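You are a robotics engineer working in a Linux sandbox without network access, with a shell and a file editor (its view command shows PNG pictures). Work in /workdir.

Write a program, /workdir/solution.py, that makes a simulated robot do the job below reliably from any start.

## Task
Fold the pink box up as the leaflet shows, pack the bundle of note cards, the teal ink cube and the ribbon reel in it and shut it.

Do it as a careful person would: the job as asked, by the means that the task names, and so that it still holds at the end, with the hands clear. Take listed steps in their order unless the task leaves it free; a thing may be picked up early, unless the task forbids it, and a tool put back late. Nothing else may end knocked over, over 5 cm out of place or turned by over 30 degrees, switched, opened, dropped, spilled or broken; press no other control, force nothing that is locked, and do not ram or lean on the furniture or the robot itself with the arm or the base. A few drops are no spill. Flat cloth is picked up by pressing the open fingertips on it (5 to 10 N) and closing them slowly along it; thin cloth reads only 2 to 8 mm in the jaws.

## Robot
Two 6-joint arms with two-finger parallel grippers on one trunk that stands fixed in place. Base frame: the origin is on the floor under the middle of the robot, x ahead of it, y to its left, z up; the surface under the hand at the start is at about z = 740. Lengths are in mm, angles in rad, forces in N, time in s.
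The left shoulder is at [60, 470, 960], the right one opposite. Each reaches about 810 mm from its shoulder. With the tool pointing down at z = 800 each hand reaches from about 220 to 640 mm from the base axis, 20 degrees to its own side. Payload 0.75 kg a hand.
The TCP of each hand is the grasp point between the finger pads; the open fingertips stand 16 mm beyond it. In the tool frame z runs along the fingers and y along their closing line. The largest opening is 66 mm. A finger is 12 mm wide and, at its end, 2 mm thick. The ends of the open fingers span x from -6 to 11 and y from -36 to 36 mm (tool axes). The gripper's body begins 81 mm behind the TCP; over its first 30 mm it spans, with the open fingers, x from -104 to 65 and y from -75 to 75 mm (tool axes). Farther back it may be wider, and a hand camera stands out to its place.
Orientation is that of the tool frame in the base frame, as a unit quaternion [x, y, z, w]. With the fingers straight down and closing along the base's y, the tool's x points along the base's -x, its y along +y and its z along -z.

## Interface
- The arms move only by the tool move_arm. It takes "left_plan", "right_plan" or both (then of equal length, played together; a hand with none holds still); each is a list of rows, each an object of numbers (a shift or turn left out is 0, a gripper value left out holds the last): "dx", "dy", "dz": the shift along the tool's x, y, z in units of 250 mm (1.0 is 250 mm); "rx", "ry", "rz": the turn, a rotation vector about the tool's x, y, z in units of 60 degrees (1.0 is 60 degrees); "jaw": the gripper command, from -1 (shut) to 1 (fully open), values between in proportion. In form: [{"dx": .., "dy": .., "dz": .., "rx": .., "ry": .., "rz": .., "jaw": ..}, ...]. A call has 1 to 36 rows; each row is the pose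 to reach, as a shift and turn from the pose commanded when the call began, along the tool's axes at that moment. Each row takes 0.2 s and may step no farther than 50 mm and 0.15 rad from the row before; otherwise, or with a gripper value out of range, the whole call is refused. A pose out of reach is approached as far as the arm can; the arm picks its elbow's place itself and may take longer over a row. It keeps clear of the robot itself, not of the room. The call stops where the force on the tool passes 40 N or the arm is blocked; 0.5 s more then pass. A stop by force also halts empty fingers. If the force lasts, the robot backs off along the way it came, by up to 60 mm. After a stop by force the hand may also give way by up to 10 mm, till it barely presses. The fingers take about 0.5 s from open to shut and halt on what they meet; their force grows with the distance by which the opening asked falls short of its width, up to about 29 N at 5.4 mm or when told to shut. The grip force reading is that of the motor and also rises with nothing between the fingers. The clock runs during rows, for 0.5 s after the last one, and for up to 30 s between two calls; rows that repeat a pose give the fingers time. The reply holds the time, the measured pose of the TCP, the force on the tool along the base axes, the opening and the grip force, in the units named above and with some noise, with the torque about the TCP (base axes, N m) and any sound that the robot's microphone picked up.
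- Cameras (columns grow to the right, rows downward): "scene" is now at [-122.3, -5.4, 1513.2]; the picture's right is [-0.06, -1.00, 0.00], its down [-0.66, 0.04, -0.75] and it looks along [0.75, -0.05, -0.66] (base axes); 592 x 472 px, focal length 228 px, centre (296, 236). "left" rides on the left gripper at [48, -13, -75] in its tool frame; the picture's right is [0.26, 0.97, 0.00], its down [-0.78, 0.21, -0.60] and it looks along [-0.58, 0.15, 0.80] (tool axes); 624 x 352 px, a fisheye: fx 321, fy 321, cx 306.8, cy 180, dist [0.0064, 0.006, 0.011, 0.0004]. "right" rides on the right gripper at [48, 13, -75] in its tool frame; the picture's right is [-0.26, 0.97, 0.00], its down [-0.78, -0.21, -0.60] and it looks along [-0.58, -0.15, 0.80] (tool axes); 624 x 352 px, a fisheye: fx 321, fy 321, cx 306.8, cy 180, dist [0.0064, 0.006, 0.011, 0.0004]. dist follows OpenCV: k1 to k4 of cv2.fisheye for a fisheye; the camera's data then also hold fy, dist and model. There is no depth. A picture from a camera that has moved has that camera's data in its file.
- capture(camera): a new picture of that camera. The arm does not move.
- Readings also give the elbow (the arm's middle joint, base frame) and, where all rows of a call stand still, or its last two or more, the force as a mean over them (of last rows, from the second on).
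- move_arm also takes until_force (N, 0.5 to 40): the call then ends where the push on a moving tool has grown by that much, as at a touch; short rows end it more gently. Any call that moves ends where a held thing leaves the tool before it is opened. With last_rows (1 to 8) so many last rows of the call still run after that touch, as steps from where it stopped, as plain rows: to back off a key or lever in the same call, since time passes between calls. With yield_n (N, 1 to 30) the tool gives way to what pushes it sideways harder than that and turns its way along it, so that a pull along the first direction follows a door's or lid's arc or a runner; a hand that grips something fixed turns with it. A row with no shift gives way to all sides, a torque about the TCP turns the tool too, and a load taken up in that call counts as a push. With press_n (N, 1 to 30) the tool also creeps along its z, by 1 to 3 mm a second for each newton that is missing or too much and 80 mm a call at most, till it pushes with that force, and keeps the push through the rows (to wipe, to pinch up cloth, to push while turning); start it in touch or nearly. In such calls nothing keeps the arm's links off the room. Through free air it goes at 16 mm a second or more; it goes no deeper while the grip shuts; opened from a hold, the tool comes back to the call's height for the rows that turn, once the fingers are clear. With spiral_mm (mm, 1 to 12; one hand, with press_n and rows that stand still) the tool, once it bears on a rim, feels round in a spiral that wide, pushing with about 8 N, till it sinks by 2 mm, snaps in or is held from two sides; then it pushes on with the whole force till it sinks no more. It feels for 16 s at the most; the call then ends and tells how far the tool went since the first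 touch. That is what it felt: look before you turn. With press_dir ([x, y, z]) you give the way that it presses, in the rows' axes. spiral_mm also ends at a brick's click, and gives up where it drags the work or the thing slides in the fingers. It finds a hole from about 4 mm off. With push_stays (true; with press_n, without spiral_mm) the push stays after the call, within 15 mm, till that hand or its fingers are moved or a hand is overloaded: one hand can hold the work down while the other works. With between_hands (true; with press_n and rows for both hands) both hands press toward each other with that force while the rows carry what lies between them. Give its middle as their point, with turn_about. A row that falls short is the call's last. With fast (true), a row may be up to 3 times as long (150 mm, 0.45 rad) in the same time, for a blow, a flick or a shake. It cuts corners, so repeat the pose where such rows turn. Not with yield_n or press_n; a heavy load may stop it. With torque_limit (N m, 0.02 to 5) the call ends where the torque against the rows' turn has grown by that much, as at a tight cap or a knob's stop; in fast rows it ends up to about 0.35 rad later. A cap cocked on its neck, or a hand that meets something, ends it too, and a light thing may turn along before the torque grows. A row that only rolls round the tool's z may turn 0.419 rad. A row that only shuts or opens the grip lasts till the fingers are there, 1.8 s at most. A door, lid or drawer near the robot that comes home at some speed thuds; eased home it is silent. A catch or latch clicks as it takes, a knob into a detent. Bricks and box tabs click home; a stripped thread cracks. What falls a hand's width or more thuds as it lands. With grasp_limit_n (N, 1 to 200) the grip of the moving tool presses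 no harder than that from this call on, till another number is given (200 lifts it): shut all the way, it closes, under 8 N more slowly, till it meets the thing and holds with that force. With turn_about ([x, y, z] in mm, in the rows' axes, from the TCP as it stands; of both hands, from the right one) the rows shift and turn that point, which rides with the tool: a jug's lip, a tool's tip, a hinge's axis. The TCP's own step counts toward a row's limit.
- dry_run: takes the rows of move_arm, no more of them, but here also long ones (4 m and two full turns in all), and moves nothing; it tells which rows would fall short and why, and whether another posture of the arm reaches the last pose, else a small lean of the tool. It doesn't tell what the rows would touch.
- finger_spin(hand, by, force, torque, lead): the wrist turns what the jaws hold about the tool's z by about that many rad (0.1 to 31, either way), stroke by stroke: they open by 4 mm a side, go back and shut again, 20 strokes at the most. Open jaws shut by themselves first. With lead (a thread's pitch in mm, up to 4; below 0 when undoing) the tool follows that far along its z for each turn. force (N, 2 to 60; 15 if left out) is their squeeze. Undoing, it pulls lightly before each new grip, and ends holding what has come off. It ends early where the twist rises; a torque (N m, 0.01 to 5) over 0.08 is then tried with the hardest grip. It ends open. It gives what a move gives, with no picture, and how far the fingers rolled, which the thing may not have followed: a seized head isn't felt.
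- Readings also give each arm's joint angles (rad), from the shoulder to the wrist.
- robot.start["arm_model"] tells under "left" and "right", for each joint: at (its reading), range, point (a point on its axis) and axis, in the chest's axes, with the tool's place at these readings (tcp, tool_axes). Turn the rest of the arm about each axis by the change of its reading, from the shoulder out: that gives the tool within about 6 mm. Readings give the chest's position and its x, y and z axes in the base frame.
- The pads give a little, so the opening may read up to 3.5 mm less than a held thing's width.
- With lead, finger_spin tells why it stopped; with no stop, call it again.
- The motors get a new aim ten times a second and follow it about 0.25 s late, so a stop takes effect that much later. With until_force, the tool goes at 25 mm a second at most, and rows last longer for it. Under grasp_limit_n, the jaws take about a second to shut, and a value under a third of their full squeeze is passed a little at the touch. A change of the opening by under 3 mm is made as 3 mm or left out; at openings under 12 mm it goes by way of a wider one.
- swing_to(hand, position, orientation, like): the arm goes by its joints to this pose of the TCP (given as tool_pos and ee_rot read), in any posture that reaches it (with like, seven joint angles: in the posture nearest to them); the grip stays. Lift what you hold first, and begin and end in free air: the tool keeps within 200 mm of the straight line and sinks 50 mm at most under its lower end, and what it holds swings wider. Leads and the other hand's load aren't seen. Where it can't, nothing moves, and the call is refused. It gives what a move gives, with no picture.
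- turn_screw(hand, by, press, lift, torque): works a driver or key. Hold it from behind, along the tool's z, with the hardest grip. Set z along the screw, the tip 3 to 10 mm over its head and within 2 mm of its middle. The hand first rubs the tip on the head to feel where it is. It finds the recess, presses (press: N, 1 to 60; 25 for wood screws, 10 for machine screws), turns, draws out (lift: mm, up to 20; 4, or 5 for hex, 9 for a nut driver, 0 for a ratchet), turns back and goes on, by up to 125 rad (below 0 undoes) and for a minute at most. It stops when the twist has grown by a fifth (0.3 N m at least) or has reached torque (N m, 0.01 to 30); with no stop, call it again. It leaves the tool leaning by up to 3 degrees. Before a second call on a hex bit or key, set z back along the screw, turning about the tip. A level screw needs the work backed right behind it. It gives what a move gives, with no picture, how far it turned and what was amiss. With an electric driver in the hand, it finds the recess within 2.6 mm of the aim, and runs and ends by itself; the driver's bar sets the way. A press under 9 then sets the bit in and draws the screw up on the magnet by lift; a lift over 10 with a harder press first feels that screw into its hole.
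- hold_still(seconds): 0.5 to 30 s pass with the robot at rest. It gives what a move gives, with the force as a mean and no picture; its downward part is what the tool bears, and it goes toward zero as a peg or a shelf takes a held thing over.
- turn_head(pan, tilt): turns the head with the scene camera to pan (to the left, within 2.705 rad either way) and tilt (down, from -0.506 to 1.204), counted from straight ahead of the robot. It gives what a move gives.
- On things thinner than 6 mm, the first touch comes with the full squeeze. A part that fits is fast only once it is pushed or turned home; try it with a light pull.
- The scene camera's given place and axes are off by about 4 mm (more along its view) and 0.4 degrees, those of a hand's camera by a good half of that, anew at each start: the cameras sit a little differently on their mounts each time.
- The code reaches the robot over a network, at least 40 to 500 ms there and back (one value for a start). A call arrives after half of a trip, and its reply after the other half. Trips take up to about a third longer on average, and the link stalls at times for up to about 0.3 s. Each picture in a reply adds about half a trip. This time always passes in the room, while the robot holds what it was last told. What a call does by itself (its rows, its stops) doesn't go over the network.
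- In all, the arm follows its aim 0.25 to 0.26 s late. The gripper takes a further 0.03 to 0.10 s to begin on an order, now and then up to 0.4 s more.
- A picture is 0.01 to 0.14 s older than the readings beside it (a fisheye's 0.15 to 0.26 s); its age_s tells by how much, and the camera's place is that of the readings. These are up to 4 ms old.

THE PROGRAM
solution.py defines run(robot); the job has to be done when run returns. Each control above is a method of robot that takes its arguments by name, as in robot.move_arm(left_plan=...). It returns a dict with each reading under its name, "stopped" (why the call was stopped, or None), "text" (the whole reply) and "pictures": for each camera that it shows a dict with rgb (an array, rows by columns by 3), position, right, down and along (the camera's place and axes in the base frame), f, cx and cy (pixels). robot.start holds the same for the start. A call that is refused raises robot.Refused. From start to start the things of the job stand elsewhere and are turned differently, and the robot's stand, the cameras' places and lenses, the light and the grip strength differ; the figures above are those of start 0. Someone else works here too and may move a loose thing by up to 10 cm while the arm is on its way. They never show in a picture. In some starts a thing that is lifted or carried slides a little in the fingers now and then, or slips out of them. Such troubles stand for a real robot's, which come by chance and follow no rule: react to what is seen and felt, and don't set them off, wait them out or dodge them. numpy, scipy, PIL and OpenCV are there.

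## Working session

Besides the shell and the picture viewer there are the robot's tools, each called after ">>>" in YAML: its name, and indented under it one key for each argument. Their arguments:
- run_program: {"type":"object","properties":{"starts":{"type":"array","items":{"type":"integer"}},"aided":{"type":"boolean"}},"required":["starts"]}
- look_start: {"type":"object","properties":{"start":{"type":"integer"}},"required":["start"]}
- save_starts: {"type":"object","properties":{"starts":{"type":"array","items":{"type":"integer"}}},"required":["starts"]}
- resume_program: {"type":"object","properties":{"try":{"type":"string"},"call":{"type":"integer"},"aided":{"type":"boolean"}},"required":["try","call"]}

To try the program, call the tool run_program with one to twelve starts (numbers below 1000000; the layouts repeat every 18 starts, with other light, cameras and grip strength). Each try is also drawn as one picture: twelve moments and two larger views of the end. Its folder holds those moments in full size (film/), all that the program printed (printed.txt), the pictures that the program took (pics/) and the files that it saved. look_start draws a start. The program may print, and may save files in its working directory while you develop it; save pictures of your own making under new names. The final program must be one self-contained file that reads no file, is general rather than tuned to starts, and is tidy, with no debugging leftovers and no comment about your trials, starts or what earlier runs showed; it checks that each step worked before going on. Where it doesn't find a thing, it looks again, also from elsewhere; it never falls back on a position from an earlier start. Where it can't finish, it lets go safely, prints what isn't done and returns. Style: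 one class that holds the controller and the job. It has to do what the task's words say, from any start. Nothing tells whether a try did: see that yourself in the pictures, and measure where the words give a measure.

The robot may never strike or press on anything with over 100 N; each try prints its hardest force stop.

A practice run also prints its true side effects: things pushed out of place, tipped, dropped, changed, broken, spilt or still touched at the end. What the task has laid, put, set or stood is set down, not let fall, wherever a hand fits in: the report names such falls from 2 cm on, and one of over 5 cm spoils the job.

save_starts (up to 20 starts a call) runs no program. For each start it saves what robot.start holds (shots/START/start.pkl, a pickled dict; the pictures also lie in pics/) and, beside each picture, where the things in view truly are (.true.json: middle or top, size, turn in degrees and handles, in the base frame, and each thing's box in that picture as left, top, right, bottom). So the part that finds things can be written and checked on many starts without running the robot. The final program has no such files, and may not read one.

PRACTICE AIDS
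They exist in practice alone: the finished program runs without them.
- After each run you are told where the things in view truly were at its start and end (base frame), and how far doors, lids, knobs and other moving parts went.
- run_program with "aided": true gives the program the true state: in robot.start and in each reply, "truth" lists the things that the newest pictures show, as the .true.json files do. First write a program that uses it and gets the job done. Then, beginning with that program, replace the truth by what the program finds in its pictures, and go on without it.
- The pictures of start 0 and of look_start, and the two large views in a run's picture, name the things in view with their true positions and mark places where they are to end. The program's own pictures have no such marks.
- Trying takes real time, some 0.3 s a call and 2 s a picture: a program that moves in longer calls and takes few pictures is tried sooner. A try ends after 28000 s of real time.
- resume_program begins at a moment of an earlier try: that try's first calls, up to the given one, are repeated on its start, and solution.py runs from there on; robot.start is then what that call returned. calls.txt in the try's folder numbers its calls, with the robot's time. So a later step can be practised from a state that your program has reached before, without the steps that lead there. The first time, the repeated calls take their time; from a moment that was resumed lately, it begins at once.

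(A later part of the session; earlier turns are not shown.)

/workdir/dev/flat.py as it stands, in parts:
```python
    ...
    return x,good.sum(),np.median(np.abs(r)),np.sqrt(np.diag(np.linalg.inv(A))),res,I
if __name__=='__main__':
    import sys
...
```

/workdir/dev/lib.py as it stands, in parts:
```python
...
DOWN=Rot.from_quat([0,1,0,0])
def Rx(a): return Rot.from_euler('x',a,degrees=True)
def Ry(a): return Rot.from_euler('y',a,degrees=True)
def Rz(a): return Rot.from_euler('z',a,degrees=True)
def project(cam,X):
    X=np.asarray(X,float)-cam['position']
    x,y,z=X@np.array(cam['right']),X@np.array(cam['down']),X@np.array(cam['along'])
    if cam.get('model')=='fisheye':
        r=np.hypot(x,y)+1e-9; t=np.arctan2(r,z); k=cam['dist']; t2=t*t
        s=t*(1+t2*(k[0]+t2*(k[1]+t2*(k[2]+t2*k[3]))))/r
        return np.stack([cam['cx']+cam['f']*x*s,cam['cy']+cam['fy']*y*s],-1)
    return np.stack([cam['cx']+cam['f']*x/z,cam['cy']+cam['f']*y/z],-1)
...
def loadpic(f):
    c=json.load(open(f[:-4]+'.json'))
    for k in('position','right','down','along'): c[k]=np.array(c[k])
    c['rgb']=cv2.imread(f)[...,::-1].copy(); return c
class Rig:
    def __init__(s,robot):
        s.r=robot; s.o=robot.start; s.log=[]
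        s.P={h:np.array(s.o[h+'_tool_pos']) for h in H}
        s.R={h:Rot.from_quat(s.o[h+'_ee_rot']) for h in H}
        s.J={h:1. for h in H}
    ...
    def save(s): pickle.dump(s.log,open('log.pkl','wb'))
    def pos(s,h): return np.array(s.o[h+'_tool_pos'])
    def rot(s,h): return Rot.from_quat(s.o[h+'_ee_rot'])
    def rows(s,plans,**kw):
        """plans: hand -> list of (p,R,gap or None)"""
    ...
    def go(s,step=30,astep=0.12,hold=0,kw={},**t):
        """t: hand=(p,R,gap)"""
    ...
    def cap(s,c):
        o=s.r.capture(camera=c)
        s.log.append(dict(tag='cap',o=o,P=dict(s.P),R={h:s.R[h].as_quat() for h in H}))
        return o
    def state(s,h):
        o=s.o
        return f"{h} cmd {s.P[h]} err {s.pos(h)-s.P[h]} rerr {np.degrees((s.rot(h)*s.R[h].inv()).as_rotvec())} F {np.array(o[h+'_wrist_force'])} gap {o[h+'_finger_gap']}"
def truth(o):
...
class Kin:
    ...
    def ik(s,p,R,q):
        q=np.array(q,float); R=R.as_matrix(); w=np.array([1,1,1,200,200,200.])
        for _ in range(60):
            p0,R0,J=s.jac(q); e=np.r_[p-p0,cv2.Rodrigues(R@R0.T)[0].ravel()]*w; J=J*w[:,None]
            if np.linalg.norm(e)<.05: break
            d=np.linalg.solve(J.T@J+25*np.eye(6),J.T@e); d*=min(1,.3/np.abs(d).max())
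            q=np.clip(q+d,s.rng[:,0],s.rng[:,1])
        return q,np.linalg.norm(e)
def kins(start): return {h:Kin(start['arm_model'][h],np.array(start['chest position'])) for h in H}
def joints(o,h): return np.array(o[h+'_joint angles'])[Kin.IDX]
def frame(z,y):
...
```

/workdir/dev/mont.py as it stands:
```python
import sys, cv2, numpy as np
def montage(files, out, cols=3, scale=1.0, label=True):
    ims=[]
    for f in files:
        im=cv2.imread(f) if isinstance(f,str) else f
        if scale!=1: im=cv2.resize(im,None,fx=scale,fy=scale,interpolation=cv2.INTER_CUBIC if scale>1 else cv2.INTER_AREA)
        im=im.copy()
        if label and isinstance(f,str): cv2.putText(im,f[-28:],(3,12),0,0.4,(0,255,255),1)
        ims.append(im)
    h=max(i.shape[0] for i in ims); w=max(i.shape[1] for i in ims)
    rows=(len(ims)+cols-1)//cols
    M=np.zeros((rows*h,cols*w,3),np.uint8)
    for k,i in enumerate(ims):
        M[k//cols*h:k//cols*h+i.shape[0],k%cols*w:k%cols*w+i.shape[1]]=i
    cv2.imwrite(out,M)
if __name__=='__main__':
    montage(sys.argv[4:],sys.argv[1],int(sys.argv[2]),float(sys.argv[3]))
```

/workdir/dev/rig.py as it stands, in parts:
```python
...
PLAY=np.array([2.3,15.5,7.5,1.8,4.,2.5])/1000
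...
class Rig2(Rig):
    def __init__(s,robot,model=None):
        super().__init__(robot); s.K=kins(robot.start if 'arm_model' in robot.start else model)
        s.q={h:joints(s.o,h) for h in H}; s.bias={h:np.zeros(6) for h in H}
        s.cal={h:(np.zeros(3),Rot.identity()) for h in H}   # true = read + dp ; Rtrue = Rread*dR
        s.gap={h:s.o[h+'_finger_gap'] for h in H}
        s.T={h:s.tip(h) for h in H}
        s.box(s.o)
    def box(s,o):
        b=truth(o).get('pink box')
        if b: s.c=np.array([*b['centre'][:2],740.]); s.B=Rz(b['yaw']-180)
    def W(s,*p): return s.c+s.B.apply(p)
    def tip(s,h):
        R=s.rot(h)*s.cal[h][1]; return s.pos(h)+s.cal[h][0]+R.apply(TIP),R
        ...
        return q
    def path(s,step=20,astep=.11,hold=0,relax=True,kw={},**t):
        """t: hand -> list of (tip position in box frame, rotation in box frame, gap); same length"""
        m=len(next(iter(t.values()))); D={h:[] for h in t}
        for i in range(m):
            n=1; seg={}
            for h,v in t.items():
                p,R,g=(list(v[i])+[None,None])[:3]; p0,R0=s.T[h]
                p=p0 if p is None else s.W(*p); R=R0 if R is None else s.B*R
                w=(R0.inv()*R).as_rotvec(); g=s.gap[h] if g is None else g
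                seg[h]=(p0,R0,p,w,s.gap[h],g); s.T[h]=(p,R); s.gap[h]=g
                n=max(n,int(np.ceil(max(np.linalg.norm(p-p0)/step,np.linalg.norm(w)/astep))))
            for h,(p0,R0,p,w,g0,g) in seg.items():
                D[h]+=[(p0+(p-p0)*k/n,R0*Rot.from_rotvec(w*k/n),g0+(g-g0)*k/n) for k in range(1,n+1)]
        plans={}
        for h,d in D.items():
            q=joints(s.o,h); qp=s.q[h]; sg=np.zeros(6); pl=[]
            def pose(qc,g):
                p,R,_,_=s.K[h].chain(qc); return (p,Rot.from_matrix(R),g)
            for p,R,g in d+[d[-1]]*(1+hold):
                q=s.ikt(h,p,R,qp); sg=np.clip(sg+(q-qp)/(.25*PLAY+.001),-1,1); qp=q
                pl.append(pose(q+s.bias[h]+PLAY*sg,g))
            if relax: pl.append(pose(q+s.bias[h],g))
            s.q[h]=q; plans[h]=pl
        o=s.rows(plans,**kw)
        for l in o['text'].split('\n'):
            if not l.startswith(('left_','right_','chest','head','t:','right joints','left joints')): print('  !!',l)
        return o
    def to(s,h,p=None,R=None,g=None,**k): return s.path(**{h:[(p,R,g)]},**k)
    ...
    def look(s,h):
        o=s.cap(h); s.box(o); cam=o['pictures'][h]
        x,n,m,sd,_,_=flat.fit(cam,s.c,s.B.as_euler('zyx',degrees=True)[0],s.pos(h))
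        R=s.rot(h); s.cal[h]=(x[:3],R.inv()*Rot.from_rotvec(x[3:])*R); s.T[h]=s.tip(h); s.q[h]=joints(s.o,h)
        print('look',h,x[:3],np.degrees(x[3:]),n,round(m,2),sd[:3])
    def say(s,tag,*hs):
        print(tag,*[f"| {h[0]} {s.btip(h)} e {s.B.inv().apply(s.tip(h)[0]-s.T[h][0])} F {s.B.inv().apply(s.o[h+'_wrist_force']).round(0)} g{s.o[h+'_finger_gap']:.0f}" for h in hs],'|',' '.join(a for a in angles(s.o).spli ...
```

>>> run_program:
  starts: [4]
  aided: true

```text
start 4: the program ran to its end; ended at 39 s after 28 calls; force stops 1, the hardest at 40 N; side effects: none; picture: runs/008_start4/film.png
truly, at the start (base frame, mm): pink box middle [409.0, -77.0, 741.0], turned -179.0 degrees; bundle of note cards middle [350.0, 214.0, 757.0], turned 105.0 degrees; pink box inside top [409.0, -79.0, 743.0], turned -179.0 degrees; teal ink cube middle [439.0, 238.0, 757.0], turned 105.0 degrees; ribbon reel middle [512.0, 258.0, 757.0], turned 105.0 degrees; folded yellow t-shirt middle [431.0, 461.0, 792.0], turned -90.0 degrees; folded yellow t-shirt middle [437.0, 455.0, 771.0], turned -89.0 degrees; order board middle [425.0, 235.0, 744.0], turned 105.0 degrees; pink box right side middle [291.0, -79.0, 741.0], turned to 0.0 degrees (shut 90.0, open 0.0); pink box right front ear middle [289.0, 28.0, 741.0], turned to -0.0 degrees (shut 90.0, open 0.0); folded yellow t-shirt middle [440.0, 459.0, 750.0], turned -91.0 degrees; pink box front wall middle [407.0, 31.0, 741.0], turned to -0.0 degrees (shut 90.0, open 0.0); pink box right back ear middle [293.0, -187.0, 741.0], turned to 0.0 degrees (shut 90.0, open 0.0); pink box wall top middle [406.0, 61.0, 741.0], turned to -0.0 degrees (shut 90.0, open 0.0); pink box inner wall middle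 [406.0, 91.0, 741.0], turned to -0.0 degrees (shut 90.0, open 0.0); pink box back wall middle [411.0, -185.0, 741.0], turned to -0.0 degrees (shut 90.0, open 0.0)
truly, at the end (base frame, mm): pink box middle [415.0, -71.0, 741.0], turned -179.0 degrees; bundle of note cards middle [350.0, 214.0, 757.0], turned 105.0 degrees; pink box inside top [415.0, -73.0, 743.0], turned -179.0 degrees; teal ink cube middle [439.0, 238.0, 757.0], turned 105.0 degrees; ribbon reel middle [512.0, 258.0, 757.0], turned 105.0 degrees; pink box back wall middle [417.0, -179.0, 741.0], turned to 0.0 degrees (shut 90.0, open 0.0); pink box right back ear middle [299.0, -181.0, 742.0], turned to 0.1 degrees (shut 90.0, open 0.0); pink box right side middle [297.0, -73.0, 742.0], turned to 0.1 degrees (shut 90.0, open 0.0); pink box left back ear middle [535.0, -176.0, 742.0], turned to 0.1 degrees (shut 90.0, open 0.0); pink box left side middle [533.0, -69.0, 742.0], turned to 0.1 degrees (shut 90.0, open 0.0); pink box lid middle [419.0, -282.0, 742.0], turned to -0.0 degrees (shut 90.0, open 0.0); pink box front wall middle [413.0, 37.0, 742.0], turned to 0.3 degrees (shut 90.0, open 0.0); pink box right lid wing middle [311.0, -287.0, 742.0], turned to -0.0 degrees (shut 90.0, open 0.0); pink box left lid wing middle [526.0, -284.0, 742.0], turned to -0.0 degrees (shut 90.0, open 0.0); pink box wall top middle [412.0, 67.0, 742.0], turned to 0.0 degrees (shut 90.0, open 0.0); pink box right front ear middle [295.0, 34.0, 742.0], turned to 0.0 degrees (shut 90.0, open 0.0)
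truly, parts that move: pink box right side turns from 90 (shut) to 0 (open) degrees: 0 at the start, 0 to 0.1 on the way, 0.1 at the end; pink box right front ear turns from 90 (shut) to 0 (open) degrees: -0 at the start, -0 to -0 on the way, 0 at the end; pink box front wall turns from 90 (shut) to 0 (open) degrees: -0 at the start, -0 to 0.3 on the way, 0.3 at the end; pink box right back ear turns from 90 (shut) to 0 (open) degrees: 0 at the start, 0 to 0.1 on the way, 0.1 at the end; pink box wall top turns from 90 (shut) to 0 (open) degrees: -0 at the start, -0 to -0 on the way, 0 at the end; pink box inner wall turns from 90 (shut) to 0 (open) degrees: -0 at the start, -0 to -0 on the way, -0 at the end; pink box back wall turns from 90 (shut) to 0 (open) degrees: -0 at the start, -0 to 0.2 on the way, 0 at the end; pink box right lid wing turns from 90 (shut) to 0 (open) degrees: 0 at the start, 0 to 0 on the way, -0 at the end
 box [409.0, -77.0, 741.0] -179.0 t0
b | r [-101.8   -3.5   50.7] e [-1.8 -3.5 -9.3] F [5. 7. 1.] g66 | box [409.0, -77.0, 741.0] -179.0 t0
look right [-2.5  0.4 -2.7] [ 0.1 -1.   0.7] 116 0.08 [0.5 0.8 0.8]
b | r [ -4.1 -54.5  20.1] e [-4.1 -4.5 -9.9] F [0. 0. 1.] g0 | box [409.0, -77.0, 741.0] -179.0 t0
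b | r [ -3.3 -53.7  20.4] e [-3.3 -3.7 -9.6] F [0. 0. 1.] g0 | box [409.0, -77.0, 741.0] -179.0 t0
20 | r [ -4.2 -54.5   7.8] e [ -4.2  -4.5 -12.2] F [-1. -1.  4.] g0 | box [409.0, -77.0, 741.0] -179.0 t0
12 | r [ -5.1 -55.4   1. ] e [ -5.1  -5.4 -11. ] F [-9. -8.  7.] g0 | box [409.0, -77.0, 741.0] -179.0 t0
8 | r [ -4.3 -54.6   1. ] e [-4.3 -4.6 -7. ] F [-11. -10.  10.] g0 | box [409.0, -76.0, 741.0] -179.0 t0
6 | r [ -2.1 -52.6   1. ] e [-2.1 -2.6 -5. ] F [ 0.  1. 15.] g0 | box [411.0, -74.0, 741.0] -179.0 t0
4 | r [ -1.9 -52.4   0.8] e [-1.9 -2.4 -3.2] F [ 1.  3. 17.] g0 | box [411.0, -74.0, 741.0] -179.0 t0
2 | r [ -1.7 -52.1   0.8] e [-1.7 -2.1 -1.2] F [-1.  1. 18.] g0 | box [412.0, -74.0, 741.0] -179.0 t0
0 | r [ -1.5 -52.    0.8] e [-1.5 -2.   0.8] F [ 3.  2. 20.] g0 | box [412.0, -74.0, 741.0] -179.0 t0
-3 | r [ -0.8 -51.5   0.8] e [-0.8 -1.5  3.8] F [-3. -2. 26.] g0 | box [412.0, -73.0, 741.0] -179.0 t0
-6 | r [ -0.3 -50.6   1.1] e [-0.3 -0.6  7.1] F [-2. -2. 28.] g0 | box [413.0, -72.0, 741.0] -179.0 t0
-10 | r [  0.5 -50.1   0.7] e [ 0.5 -0.1 10.7] F [-5. -5. 32.] g0 | box [414.0, -72.0, 741.0] -179.0 t0
STOPPED stopped in row 2 (right hand): the force on the tool passed its limit at 40 N (the readings are from after the stop); the commanded pose is now the measured one
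  !! stops so far: 1, the hardest at 40 N
  !! stopped in row 2 (right hand): the force on the tool passed its limit at 40 N (the readings are from after the stop); the commanded pose is now the measured one
-15 | r [  1.3 -49.5   1.3] e [ 1.3  0.5 16.3] F [2. 2. 0.] g0 | box [415.0, -71.0, 741.0] -179.0 t0
  !! stops so far: 1, the hardest at 40 N
-20 | r [  1.7 -49.2   1.2] e [ 1.7  0.8 21.2] F [-5. -4.  4.] g0 | box [415.0, -71.0, 741.0] -179.0 t0
  !! stops so far: 1, the hardest at 40 N
-10 | r [ -0.1 -50.7   5.3] e [-0.1 -0.7 15.3] F [ 9. 10. -9.] g0 | box [415.0, -71.0, 741.0] -179.0 t0
  !! stops so far: 1, the hardest at 40 N
0 | r [ -0.8 -51.5  14.2] e [-0.8 -1.5 14.2] F [ 6.  5. -7.] g0 | box [415.0, -71.0, 741.0] -179.0 t0
  !! stops so far: 1, the hardest at 40 N
10 | r [ -1.2 -52.1  24.2] e [-1.2 -2.1 14.2] F [ 2.  1. -9.] g0 | box [415.0, -71.0, 741.0] -179.0 t0
```

```bash
cd /workdir; head -8 runs/008_start4/printed.txt; python3 - <<'E'
import pickle
L=pickle.load(open('runs/008_start4/log.pkl','rb'))
print([x for x in L[1]['o']['text'].split('\n') if not x.startswith(('left_','right_','chest','head','t:'))])
print([(l['tag'],l['o'].get('t')) for l in L[:10]])
E
```

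```text
left cmd [ 413.9  313.7 1026.8] err [ 0.  -0.4 -0.6] rerr [0.1 0.3 0. ] F [ 1.5 -0.5  5.3] gap 66.0 1.0
right cmd [ 286.6  -43.2 1041.3] err [  0.9   2.1 -21.2] rerr [-2.4  1.1  0.1] F [10.4 19.9  6.5] gap 66.0 2.1
a | r [-82.8 -53.  111.4] e [-2.8 -3.  -8.6] F [-7. -6. -1.] g66 | box [409.0, -77.0, 741.0] -179.0 t0
a | r [-82.5 -52.1 112.2] e [-2.5 -2.1 -7.8] F [2. 2. 1.] g66 | box [409.0, -77.0, 741.0] -179.0 t0
look right [-0.9 -3.2 -2.4] [-0.1 -0.8  0.3] 142 0.14 [0.3 0.4 0.2]
b | r [-102.    -3.4   50.1] e [-2.  -3.4 -9.9] F [-1. -1. -0.] g66 | box [409.0, -77.0, 741.0] -179.0 t0
b | r [-101.8   -3.5   50.7] e [-1.8 -3.5 -9.3] F [5. 7. 1.] g66 | box [409.0, -77.0, 741.0] -179.0 t0
look right [-2.5  0.4 -2.7] [ 0.1 -1.   0.7] 116 0.08 [0.5 0.8 0.8]
[]
[('swing', 1.0), ('swing', 2.1), ('move', 5.0), ('move', 6.3), ('move', 7.6), ('cap', None), ('move', 12.1), ('move', 13.3), ('move', 14.7), ('cap', None)]
```

```bash
cd /workdir; python3 - <<'E'
s=open('dev/rig.py').read()
s=s.replace("""        s.box(s.o)
    def box""","""        s.box(s.o)
        s.lead={h:np.array([-PLAY,PLAY]) for h in H}
        if s.o['t']==0:
            for h in H: s.P[h]=s.P[h]+[0,0,5]; s.R[h]=DOWN
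    def box""")
s=s.replace("relax=True,kw={},**t):","relax=True,free=True,kw={},**t):")
s=s.replace("""                pl.append(pose(q+s.bias[h]+PLAY*sg,g))
            if relax: pl.append(pose(q+s.bias[h],g))
            s.q[h]=q; plans[h]=pl
        o=s.rows(plans,**kw)
""","""                pl.append(pose(q+lo+(hi-lo)*(sg+1)/2,g))
            if relax: pl.append(pose(q+(lo+hi)/2,g))
            s.q[h]=q; plans[h]=pl; SG[h]=sg
        o=s.rows(plans,**kw)
        if o['stopped']:
            for h in D: s.P[h],s.R[h]=s.pos(h),s.rot(h); s.q[h]=joints(o,h); s.T[h]=s.tip(h); s.lead[h]=np.array([-PLAY,PLAY])
        elif free:
            for h in D:
                e=s.q[h]-joints(o,h); sg=SG[h]; w=np.abs(sg)>.9
                s.lead[h]+=e*w*np.array([.45-.2*sg,.45+.2*sg])
""")
s=s.replace("sg=np.zeros(6); pl=[]","sg=np.zeros(6); pl=[]; lo,hi=s.lead[h]")
s=s.replace("        plans={}\n","        plans={}; SG={}\n")
s=s.replace("'left joints')","'left joints','stops so')")
open('dev/rig.py','w').write(s)
E
cat > solution.py <<'E'
import sys; sys.path.insert(0,'/workdir/dev')
from rig import *
def run(robot):
    g=Rig2(robot); r,l='right','left'
    RL=Rx(-35)*DOWN
    g.path(right=[((-130,-70,150),Ry(10)*DOWN,66)],left=[((30,150,150),RL,66)]); g.say('a',r,l)
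    RR=Ry(-25)*Rz(-90)*DOWN
    g.path(right=[((-140,-40,60),RR,66)],left=[((30,70,70),RL,66)]); g.say('a',r,l); g.look(r); g.look(l)
    g.path(right=[((-165,-30,25),RR,0)],left=[((30,55,20),RL,0)]); g.say('a',r,l)
    g.to(l,(30,55,-5),free=False,relax=False,step=8); g.say('hold',l)
    g.to(r,(-160,-30,-3),free=False,relax=False,step=8); g.say('down',r)
    for u in (-150,-145,-140,-135,-125):
        g.to(r,(u,-30,-3),free=False,relax=False,step=3); g.say(u,r); 
        if u in(-150,-140): g.cap(l)
    g.cap(l)
    for u,z in ((-125,3),(-125,10),(-120,20),(-105,30)):
        g.to(r,(u,-30,z),free=False,relax=False,step=3); g.say((u,z),r)
    g.cap(l);g.cap('scene')
    g.save()
E
```

```text
(no output)
```

>>> run_program:
  starts: [4]
  aided: true

```text
start 4: the program crashed; ended at 4 s after 1 calls; force stops 0; side effects: none; picture: runs/009_start4/film.png
truly, at the start (base frame, mm): pink box middle [409.0, -77.0, 741.0], turned -179.0 degrees; bundle of note cards middle [350.0, 214.0, 757.0], turned 105.0 degrees; pink box inside top [409.0, -79.0, 743.0], turned -179.0 degrees; teal ink cube middle [439.0, 238.0, 757.0], turned 105.0 degrees; ribbon reel middle [512.0, 258.0, 757.0], turned 105.0 degrees; folded yellow t-shirt middle [431.0, 461.0, 792.0], turned -90.0 degrees; folded yellow t-shirt middle [437.0, 455.0, 771.0], turned -89.0 degrees; order board middle [425.0, 235.0, 744.0], turned 105.0 degrees; pink box right side middle [291.0, -79.0, 741.0], turned to 0.0 degrees (shut 90.0, open 0.0); pink box right front ear middle [289.0, 28.0, 741.0], turned to -0.0 degrees (shut 90.0, open 0.0); folded yellow t-shirt middle [440.0, 459.0, 750.0], turned -91.0 degrees; pink box front wall middle [407.0, 31.0, 741.0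], turned to -0.0 degrees (shut 90.0, open 0.0); pink box right back ear middle [293.0, -187.0, 741.0], turned to 0.0 degrees (shut 90.0, open 0.0); pink box wall top middle [406.0, 61.0, 741.0], turned to -0.0 degrees (shut 90.0, open 0.0); pink box inner wall middle [406.0, 91.0, 741.0], turned to -0.0 degrees (shut 90.0, open 0.0); pink box back wall middle [411.0, -185.0, 741.0], turned to -0.0 degrees (shut 90.0, open 0.0)
truly, at the end (base frame, mm): pink box middle [409.0, -77.0, 741.0], turned -179.0 degrees; bundle of note cards middle [350.0, 214.0, 757.0], turned 105.0 degrees; pink box inside top [409.0, -79.0, 743.0], turned -179.0 degrees; teal ink cube middle [439.0, 238.0, 757.0], turned 105.0 degrees; ribbon reel middle [512.0, 258.0, 757.0], turned 105.0 degrees; pink box inner wall middle [406.0, 91.0, 741.0], turned to -0.0 degrees (shut 90.0, open 0.0); pink box wall top middle [406.0, 61.0, 741.0], turned to -0.0 degrees (shut 90.0, open 0.0); pink box right back ear middle [293.0, -187.0, 741.0], turned to 0.0 degrees (shut 90.0, open 0.0); pink box front wall middle [407.0, 31.0, 741.0], turned to -0.0 degrees (shut 90.0, open 0.0); pink box right side middle [291.0, -79.0, 741.0], turned to 0.0 degrees (shut 90.0, open 0.0); pink box left front ear middle [525.0, 33.0, 741.0], turned to -0.0 degrees (shut 90.0, open 0.0); pink box back wall middle [411.0, -185.0, 741.0], turned to -0.0 degrees (shut 90.0, open 0.0); pink box right lid wing middle [305.0, -293.0, 741.0], turned to 0.0 degrees (shut 90.0, open 0.0); order board middle [425.0, 235.0, 744.0], turned 105.0 degrees; pink box right front ear middle [289.0, 28.0, 741.0], turned to -0.0 degrees (shut 90.0, open 0.0); pink box left side middle [527.0, -75.0, 741.0], turned to 0.0 degrees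 (shut 90.0, open 0.0)
truly, parts that move: pink box right side turns from 90 (shut) to 0 (open) degrees: 0 at the start, 0 to 0 on the way, 0 at the end; pink box right front ear turns from 90 (shut) to 0 (open) degrees: -0 at the start, -0 to -0 on the way, -0 at the end; pink box front wall turns from 90 (shut) to 0 (open) degrees: -0 at the start, -0 to -0 on the way, -0 at the end; pink box right back ear turns from 90 (shut) to 0 (open) degrees: 0 at the start, 0 to 0 on the way, 0 at the end; pink box wall top turns from 90 (shut) to 0 (open) degrees: -0 at the start, -0 to -0 on the way, -0 at the end; pink box inner wall turns from 90 (shut) to 0 (open) degrees: -0 at the start, -0 to -0 on the way, -0 at the end; pink box back wall turns from 90 (shut) to 0 (open) degrees: -0 at the start, -0 to -0 on the way, -0 at the end; pink box left front ear turns from 90 (shut) to 0 (open) degrees: -0 at the start, -0 to -0 on the way, -0 at the end
a | r [-130.7  -72.5  144.2] e [-0.7 -2.5 -5.8] F [ 5.  6. -0.] g66 | l [ 29.7 151.9 141.6] e [-0.3  1.9 -8.4] F [ 6. -4.  2.] g66 | box [409.0, -77.0, 741.0] -179.0 t0
Traceback (most recent call last):
  File "solution.py", line 8, in run
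    g.path(right=[((-140,-40,60),RR,66)],left=[((30,70,70),RL,66)]); g.say('a',r,l); g.look(r); g.look(l)
    ~~~~~~^^^^^^^^^^^^^^^^^^^^^^^^^^^^^^^^^^^^^^^^^^^^^^^^^^^^^^^^^
  File "/workdir/dev/rig.py", line 50, in path
    q=s.ikt(h,p,R,qp); sg=np.clip(sg+(q-qp)/(.25*PLAY+.001),-1,1); qp=q
  File "/workdir/dev/rig.py", line 29, in ikt
    if e>1: raise RuntimeError(f'{h} unreachable {p} {e:.0f} {np.round(q,2).tolist()}')
            ^^^^^^^^^^^^^^^^^^^^^^^^^^^^^^^^^^^^^^^^^^^^^^^^^^^^^^^^^^^^^^^^^^^^^^^^^^^
RuntimeError: right unreachable [ 270.4 -121.3  805.6] 17 [1.21, 0.34, 2.05, -0.62, 0.66, 3.05]
```

```bash
cd /workdir; cat > dev/fake.py <<'E'
"""Kinematic stand-in: checks reach and row limits of a script without the simulator."""
import sys,runpy,os,io,contextlib; sys.path.insert(0,'/workdir/dev')
from lib import *
class Fake:
    class Refused(Exception): pass
    def __init__(s,n,log=None):
        s.start=pickle.load(open(f'/workdir/shots/{n%18}/start.pkl','rb'))
        s.start['truth']=json.load(open(f'/workdir/shots/{n%18}/pics/000_scene.true.json'))['things']
        s.K=kins(s.start); s.q={h:joints(s.start,h) for h in H}; s.t=0;s.calls=0
        s.P={h:np.array(s.start[h+'_tool_pos'])+[0,0,5] for h in H}; s.R={h:DOWN for h in H}; s.g={h:66 for h in H}
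    def reply(s):
        o=dict(s.start); o['text']='t: 0'; o['t']=s.t; s.calls+=1
        for h in H:
            s.q[h],e=s.K[h].ik(s.P[h],s.R[h],s.q[h])
            o[h+'_tool_pos']=list(s.P[h]); o[h+'_ee_rot']=list(s.R[h].as_quat()); o[h+'_joint angles']=list(np.insert(s.q[h],2,0)); o[h+'_finger_gap']=s.g[h]
        return o
    def move_arm(s,**k):
        for h in H:
            rows=k.get(h+'_plan')
            if not rows: continue
            assert len(rows)<=36; P0,R0=s.P[h],s.R[h]
            for r in rows:
                p=P0+R0.apply([r[a]*250 for a in('dx','dy','dz')]); R=R0*Rot.from_rotvec([r[a]*np.radians(60) for a in('rx','ry','rz')])
                assert np.linalg.norm(p-s.P[h])<=50 and (s.R[h].inv()*R).magnitude()<=.15,(h,p-s.P[h],(s.R[h].inv()*R).magnitude())
                s.P[h],s.R[h]=p,R; s.q[h],e=s.K[h].ik(p,R,s.q[h])
                if e>1: print('SHORT',h,p,e,file=sys.stderr)
                if 'jaw' in r: s.g[h]=(r['jaw']+1)*33
            n=len(rows)
        s.t+=.2*n+.6; return s.reply()
    def capture(s,camera):
        o=s.reply(); o['pictures']={camera:s.start['pictures'][camera]}; return o
    def hold_still(s,seconds): return s.reply()
    def turn_head(s,**k): return s.reply()
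if __name__=='__main__':
    import rig; rig.Rig2.look=lambda s,h:None; rig.Rig2.save=lambda s:None
    f=Fake(int(sys.argv[1]))
    with contextlib.redirect_stdout(io.StringIO()):
        try: runpy.run_path('/workdir/solution.py')['run'](f)
        except RuntimeError as e:
            import traceback; print([ (x.lineno) for x in traceback.extract_tb(e.__traceback__) if 'solution' in x.filename],e,file=sys.stderr)
    print('fake done',f.calls,'calls',round(f.t),'s')
E
sed -i 's/Rz(-90)\*DOWN/Rz(90)*DOWN/' solution.py; python3 dev/fake.py 4
```

```text
fake done 19 calls 26 s
```

>>> run_program:
  starts: [4]
  aided: true

```text
start 4: the program ran to its end; ended at 29 s after 21 calls; force stops 0; side effects: order box is still touched; picture: runs/010_start4/film.png
truly, at the start (base frame, mm): pink box middle [409.0, -77.0, 741.0], turned -179.0 degrees; bundle of note cards middle [350.0, 214.0, 757.0], turned 105.0 degrees; pink box inside top [409.0, -79.0, 743.0], turned -179.0 degrees; teal ink cube middle [439.0, 238.0, 757.0], turned 105.0 degrees; ribbon reel middle [512.0, 258.0, 757.0], turned 105.0 degrees; folded yellow t-shirt middle [431.0, 461.0, 792.0], turned -90.0 degrees; folded yellow t-shirt middle [437.0, 455.0, 771.0], turned -89.0 degrees; order board middle [425.0, 235.0, 744.0], turned 105.0 degrees; pink box right side middle [291.0, -79.0, 741.0], turned to 0.0 degrees (shut 90.0, open 0.0); pink box right front ear middle [289.0, 28.0, 741.0], turned to -0.0 degrees (shut 90.0, open 0.0); folded yellow t-shirt middle [440.0, 459.0, 750.0], turned -91.0 degrees; pink box front wall middle [407.0, 31.0, 741.0], turned to -0.0 degrees (shut 90.0, open 0.0); pink box right back ear middle [293.0, -187.0, 741.0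], turned to 0.0 degrees (shut 90.0, open 0.0); pink box wall top middle [406.0, 61.0, 741.0], turned to -0.0 degrees (shut 90.0, open 0.0); pink box inner wall middle [406.0, 91.0, 741.0], turned to -0.0 degrees (shut 90.0, open 0.0); pink box back wall middle [411.0, -185.0, 741.0], turned to -0.0 degrees (shut 90.0, open 0.0)
truly, at the end (base frame, mm): pink box middle [410.0, -79.0, 741.0], turned -179.0 degrees; bundle of note cards middle [350.0, 214.0, 757.0], turned 105.0 degrees; pink box inside top [410.0, -81.0, 743.0], turned -179.0 degrees; teal ink cube middle [439.0, 238.0, 757.0], turned 105.0 degrees; ribbon reel middle [512.0, 258.0, 757.0], turned 105.0 degrees; pink box front wall middle [409.0, 29.0, 741.0], turned to 0.0 degrees (shut 90.0, open 0.0); pink box wall top middle [408.0, 59.0, 742.0], turned to -0.0 degrees (shut 90.0, open 0.0); pink box left front ear middle [527.0, 30.0, 741.0], turned to 0.0 degrees (shut 90.0, open 0.0); pink box right side middle [292.0, -81.0, 741.0], turned to 0.0 degrees (shut 90.0, open 0.0); pink box inner wall middle [408.0, 88.0, 742.0], turned to -0.0 degrees (shut 90.0, open 0.0); pink box left side middle [528.0, -78.0, 741.0], turned to 0.0 degrees (shut 90.0, open 0.0); pink box right back ear middle [294.0, -188.0, 742.0], turned to -0.0 degrees (shut 90.0, open 0.0); pink box right front ear middle [291.0, 27.0, 741.0], turned to 0.0 degrees (shut 90.0, open 0.0); pink box back wall middle [412.0, -187.0, 741.0], turned to 0.0 degrees (shut 90.0, open 0.0); pink box left back ear middle [530.0, -185.0, 742.0], turned to 0.0 degrees (shut 90.0, open 0.0); pink box right lid wing middle [306.0, -295.0, 742.0], turned to -0.0 degrees (shut 90.0, open 0.0)
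truly, parts that move: pink box right side turns from 90 (shut) to 0 (open) degrees: 0 at the start, 0 to 0 on the way, 0 at the end; pink box right front ear turns from 90 (shut) to 0 (open) degrees: -0 at the start, -0 to -0 on the way, 0 at the end; pink box front wall turns from 90 (shut) to 0 (open) degrees: -0 at the start, -0 to -0 on the way, 0 at the end; pink box right back ear turns from 90 (shut) to 0 (open) degrees: 0 at the start, 0 to 0 on the way, -0 at the end; pink box wall top turns from 90 (shut) to 0 (open) degrees: -0 at the start, -0 to -0 on the way, -0 at the end; pink box inner wall turns from 90 (shut) to 0 (open) degrees: -0 at the start, -0 to -0 on the way, -0 at the end; pink box back wall turns from 90 (shut) to 0 (open) degrees: -0 at the start, -0 to -0 on the way, 0 at the end; pink box left front ear turns from 90 (shut) to 0 (open) degrees: -0 at the start, -0 to -0 on the way, 0 at the end
a | r [-130.8  -72.5  144.2] e [-0.8 -2.5 -5.8] F [ 4.  5. -0.] g66 | l [ 28.3 152.7 141.3] e [-1.7  2.7 -8.7] F [-3.  3. -0.] g66 | box [409.0, -77.0, 741.0] -179.0 t0
a | r [-140.2  -42.    57. ] e [-0.2 -2.  -3. ] F [-0. -2. -2.] g66 | l [29.2 72.4 63.3] e [-0.8  2.4 -6.7] F [-3.  4. -1.] g66 | box [409.0, -77.0, 741.0] -179.0 t0
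look right [-0.2 -0.5 -0.4] [ 0.3 -0.2  1.1] 134 0.06 [0.2 0.8 0.5]
look left [-0.3 -4.7 -0.2] [-0.2 -3.  -2.4] 89 0.04 [0.7 1.2 1.3]
  !! right hand out of reach, approached as far as the arm can: row 1 (row 1: the arm would meet the robot's body; short by 4.0 mm and 0.0 rad)
a | r [-145.6  -38.5   49.6] e [19.4 -8.5 24.6] F [-2. -5.  5.] g44 | l [29.5 64.3 47.1] e [-0.5  9.3 27.1] F [-11.  11.   4.] g44 | box [409.0, -77.0, 741.0] -179.0 t0
hold | l [32.6 56.2  3. ] e [2.6 1.2 8. ] F [-10.  11.   8.] g0 | box [409.0, -78.0, 741.0] -179.0 t0
  !! right hand out of reach, approached as far as the arm can: row 1 (row 1: the arm would meet the robot's body; short by 28.0 mm and 0.035 rad)
down | r [-146.   -38.3   47.4] e [14.  -8.3 50.4] F [-2. -5.  5.] g0 | box [409.0, -78.0, 741.0] -179.0 t0
-150 | r [-139.6  -39.    45.6] e [10.4 -9.  48.6] F [ -4. -10.   5.] g0 | box [410.0, -78.0, 741.0] -179.0 t0
-145 | r [-134.5  -37.2   47.7] e [10.5 -7.2 50.7] F [-4. -8.  3.] g0 | box [410.0, -78.0, 741.0] -179.0 t0
-140 | r [-130.3  -36.2   49. ] e [ 9.7 -6.2 52. ] F [-5. -8.  4.] g0 | box [410.0, -79.0, 741.0] -179.0 t0
-135 | r [-125.7  -35.7   50.5] e [ 9.3 -5.7 53.5] F [-3. -6.  5.] g0 | box [410.0, -79.0, 741.0] -179.0 t0
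-125 | r [-116.3  -37.3   45.5] e [ 8.7 -7.3 48.5] F [ -6. -10.   4.] g0 | box [410.0, -79.0, 741.0] -179.0 t0
(-125, 3) | r [-118.4  -34.8   58.1] e [ 6.6 -4.8 55.1] F [ 3.  4. -9.] g0 | box [410.0, -79.0, 741.0] -179.0 t0
(-125, 10) | r [-119.3  -35.3   63.6] e [ 5.7 -5.3 53.6] F [ 1.  0. -9.] g0 | box [410.0, -79.0, 741.0] -179.0 t0
(-120, 20) | r [-107.9  -31.4   75.4] e [12.1 -1.4 55.4] F [-1.  0. -9.] g0 | box [410.0, -79.0, 741.0] -179.0 t0
(-105, 30) | r [-93.6 -30.3  85.7] e [11.4 -0.3 55.7] F [ -1.   0. -10.] g0 | box [410.0, -79.0, 741.0] -179.0 t0
```

```bash
cd /workdir; cat > solution.py <<'E'
import sys; sys.path.insert(0,'/workdir/dev')
from rig import *
import re
def run(robot):
    g=Rig2(robot); h='right'
    def dry(pts):
        rows=[]
        for p,R in pts:
            d=g.R[h].inv().apply(np.array(p)-g.P[h])/250; w=(g.R[h].inv()*R).as_rotvec()/np.radians(60)
            rows.append(dict(zip(('dx','dy','dz','rx','ry','rz'),map(float,np.r_[d,w]))))
        return robot.dry_run(right_plan=rows)
    def bis(a,b,R):
        a0=np.array(a,float);a=a0.copy();b=np.array(b,float);txt=''
        for i in range(7):
            m=(a+b)/2; o=dry([((350,-150,1000),R),(a0,R),(m,R)])
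            if 'short' in o['text'] and 'row 3' in o['text']: b=m; txt=o['text']
            else: a=m
        return a,txt[:130]
    print(dry([((350,-150,1000),DOWN)]))
    for x in (100,140,170,190): print('top',*bis((x,-100,1000),(x,-100,700),DOWN))
    for z in (756,790,820,850): print('front',*bis((400,-100,z),(100,-100,z),DOWN))
    for y in (-250,-350,-450): print('front',*bis((400,y,756),(100,y,756),DOWN))
    for t in (0,15,30,45): print('roll90',t,*bis((450,-100,756),(100,-100,756),Ry(-t)*Rz(90)*DOWN))
    for t in (15,30,45): print('roll0',t,*bis((450,-100,756),(100,-100,756),Ry(-t)*DOWN))
    g.go(left=((400,80,900),Rx(-20)*DOWN))
    for R in (DOWN,Rz(90)*DOWN): print('other hand',*bis((400,-250,900),(400,80,900),Rx(20)*R))
E
```

```text
(no output)
```

>>> run_program:
  starts: [4]
  aided: true

```text
start 4: the program ran to its end; ended at 32 s after 142 calls; force stops 0; side effects: none; picture: runs/011_start4/film.png
truly, at the start (base frame, mm): pink box middle [409.0, -77.0, 741.0], turned -179.0 degrees; bundle of note cards middle [350.0, 214.0, 757.0], turned 105.0 degrees; pink box inside top [409.0, -79.0, 743.0], turned -179.0 degrees; teal ink cube middle [439.0, 238.0, 757.0], turned 105.0 degrees; ribbon reel middle [512.0, 258.0, 757.0], turned 105.0 degrees; folded yellow t-shirt middle [431.0, 461.0, 792.0], turned -90.0 degrees; folded yellow t-shirt middle [437.0, 455.0, 771.0], turned -89.0 degrees; order board middle [425.0, 235.0, 744.0], turned 105.0 degrees; pink box right side middle [291.0, -79.0, 741.0], turned to 0.0 degrees (shut 90.0, open 0.0); pink box right front ear middle [289.0, 28.0, 741.0], turned to -0.0 degrees (shut 90.0, open 0.0); folded yellow t-shirt middle [440.0, 459.0, 750.0], turned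 -91.0 degrees; pink box front wall middle [407.0, 31.0, 741.0], turned to -0.0 degrees (shut 90.0, open 0.0); pink box right back ear middle [293.0, -187.0, 741.0], turned to 0.0 degrees (shut 90.0, open 0.0); pink box wall top middle [406.0, 61.0, 741.0], turned to -0.0 degrees (shut 90.0, open 0.0); pink box inner wall middle [406.0, 91.0, 741.0], turned to -0.0 degrees (shut 90.0, open 0.0); pink box back wall middle [411.0, -185.0, 741.0], turned to -0.0 degrees (shut 90.0, open 0.0)
truly, at the end (base frame, mm): pink box middle [409.0, -77.0, 741.0], turned -179.0 degrees; bundle of note cards middle [350.0, 214.0, 757.0], turned 105.0 degrees; pink box inside top [409.0, -79.0, 743.0], turned -179.0 degrees; teal ink cube middle [439.0, 238.0, 757.0], turned 105.0 degrees; ribbon reel middle [512.0, 258.0, 757.0], turned 105.0 degrees; pink box inner wall middle [406.0, 91.0, 741.0], turned to -0.0 degrees (shut 90.0, open 0.0); pink box wall top middle [406.0, 61.0, 741.0], turned to -0.0 degrees (shut 90.0, open 0.0); pink box front wall middle [407.0, 31.0, 741.0], turned to -0.0 degrees (shut 90.0, open 0.0); pink box right front ear middle [289.0, 28.0, 741.0], turned to -0.0 degrees (shut 90.0, open 0.0); pink box left front ear middle [525.0, 33.0, 741.0], turned to -0.0 degrees (shut 90.0, open 0.0); order board middle [425.0, 235.0, 744.0], turned 105.0 degrees; pink box right side middle [291.0, -79.0, 741.0], turned to 0.0 degrees (shut 90.0, open 0.0); pink box left side middle [527.0, -75.0, 741.0], turned to 0.0 degrees (shut 90.0, open 0.0); pink box back wall middle [411.0, -185.0, 741.0], turned to -0.0 degrees (shut 90.0, open 0.0); pink box right back ear middle [293.0, -187.0, 741.0], turned to 0.0 degrees (shut 90.0, open 0.0); pink box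 left back ear middle [529.0, -182.0, 741.0], turned to 0.0 degrees (shut 90.0, open 0.0)
truly, parts that move: pink box right side turns from 90 (shut) to 0 (open) degrees: 0 at the start, 0 to 0 on the way, 0 at the end; pink box right front ear turns from 90 (shut) to 0 (open) degrees: -0 at the start, -0 to -0 on the way, -0 at the end; pink box front wall turns from 90 (shut) to 0 (open) degrees: -0 at the start, -0 to -0 on the way, -0 at the end; pink box right back ear turns from 90 (shut) to 0 (open) degrees: 0 at the start, 0 to 0 on the way, 0 at the end; pink box wall top turns from 90 (shut) to 0 (open) degrees: -0 at the start, -0 to -0 on the way, -0 at the end; pink box inner wall turns from 90 (shut) to 0 (open) degrees: -0 at the start, -0 to -0 on the way, -0 at the end; pink box back wall turns from 90 (shut) to 0 (open) degrees: -0 at the start, -0 to -0 on the way, -0 at the end; pink box left front ear turns from 90 (shut) to 0 (open) degrees: -0 at the start, -0 to -0 on the way, -0 at the end
4.0 mm and 0.0 rad; no clear posture reac
front [ 233.6 -100.   756. ] right hand would fall short: row 3 (row 3: the arm would meet the robot's body; short by 4.0 mm and 0.0 rad; no clear posture reac
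front [ 198.4 -100.   790. ] right hand would fall short: row 3 (row 3: the arm would meet the robot's body; short by 4.0 mm and 0.0 rad; no clear posture reac
front [ 189.1 -100.   820. ] right hand would fall short: row 3 (row 3: the arm would meet the robot's body; short by 4.0 mm and 0.0 rad; no clear posture reac
front [ 102.3 -100.   850. ] 
front [ 233.6 -250.   756. ] right hand would fall short: row 3 (row 3: the arm would meet the robot's body; short by 5.0 mm and 0.0 rad; no clear posture reac
front [ 233.6 -350.   756. ] right hand would fall short: row 3 (row 3: the arm would meet the robot's body; short by 4.0 mm and 0.0 rad; no clear posture reac
front [ 233.6 -450.   756. ] right hand would fall short: row 3 (row 3: the arm would meet the robot's body; short by 5.0 mm and 0.0 rad; no clear posture reac
roll90 0 [ 250.4 -100.   756. ] right hand would fall short: row 3 (row 3: the arm would meet the robot's body; short by 4.0 mm and 0.0 rad; no clear posture reac
roll90 15 [ 272.3 -100.   756. ] right hand would fall short: row 3 (row 3: the arm would meet the robot's body; short by 4.0 mm and 0.0 rad; no clear posture reac
roll90 30 [ 288.7 -100.   756. ] right hand would fall short: row 3 (row 3: the arm would meet the robot's body; short by 4.0 mm and 0.0 rad; no clear posture reac
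roll90 45 [ 305.1 -100.   756. ] right hand would fall short: row 3 (row 3: the arm would meet the robot's body; short by 5.0 mm and 0.0 rad; another posture of th
roll0 15 [ 261.3 -100.   756. ] right hand would fall short: row 3 (row 3: the arm would meet the robot's body; short by 3.0 mm and 0.0 rad; no clear posture reac
roll0 30 [ 272.3 -100.   756. ] right hand would fall short: row 3 (row 3: the arm would meet the robot's body; short by 4.0 mm and 0.0 rad; no clear posture reac
roll0 45 [ 307.8 -100.   756. ] right hand would fall short: row 3 (row 3: the arm would meet the robot's body; short by 3.0 mm and 0.0 rad; another posture of th
other hand [400.   74.8 900. ] right hand would fall short: row 3 (row 3: the arm would meet the other arm; short by 6.0 mm and 0.0 rad; no clear posture reaches
other hand [400.   20.7 900. ] right hand would fall short: row 3 (row 3: the arm would meet the other arm; short by 3.0 mm and 0.0 rad; no clear posture reaches
```

```bash
cd /workdir; head -5 runs/011_start4/printed.txt | cut -c1-300; python3 - <<'E'
import sys; sys.path.insert(0,'dev')
from lib import *
from mont import montage
# overview of all layouts rectified on the table plane
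ims=[]
for i in range(18):
    cam=loadpic(f'shots/{i}/pics/000_scene.png'); s=.42
    x=950-np.arange(int(850*s))/s; y=700-np.arange(int(1450*s))/s
    Y,X=np.meshgrid(y,x); p=project(cam,np.stack([X,Y,0*X+740],-1)).astype(np.float32)
    im=cv2.remap(cam['rgb'][...,::-1].copy(),p[...,0],p[...,1],cv2.INTER_CUBIC)
    for a in range(200,901,100): cv2.line(im,(0,int((950-a)*s)),(12,int((950-a)*s)),(0,255,255)); cv2.putText(im,str(a),(12,int((950-a)*s)+4),0,.35,(0,255,255))
    for a in range(-600,601,200): cv2.putText(im,'|'+str(a),(int((700-a)*s)-1,im.shape[0]-4),0,.35,(0,255,255))
    cv2.putText(im,str(i),(300,20),0,.7,(255,0,0),2)
    ims.append(im)
montage([ims[i] for i in(0,1,3,6,7,10,12,15,17)],'dev/v/a.png',3)
E
```

```text
{'stopped': None, 'text': 'every row is in reach', 'every row is in reach': '', 'truth': [{'name': 'pink box', 'centre': [409.0, -77.0, 741.0], 'size': [183.0, 163.0, 3.0], 'yaw': -179.0, 'tilt': 0, 'foot_top_z': [740.0, 743.0]}, {'name': 'bundle of note cards', 'centre': [350.0, 214.0, 757.0], 'siz
top [ 100.  -100.   847.7] right hand would fall short: row 3 (row 3: the arm would meet the robot's body; short by 5.0 mm and 0.0 rad; no clear posture reac
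top [ 140.  -100.   847.7] right hand would fall short: row 3 (row 3: the arm would meet the robot's body; short by 5.0 mm and 0.0 rad; no clear posture reac
top [ 170.  -100.   847.7] right hand would fall short: row 3 (row 3: the arm would meet the robot's body; short by 5.0 mm and 0.0 rad; no clear posture reac
top [ 190.  -100.   819.5] right hand would fall short: row 3 (row 3: the arm would meet the robot's body; short by 4.0 mm and 0.0 rad; no clear posture reac
```

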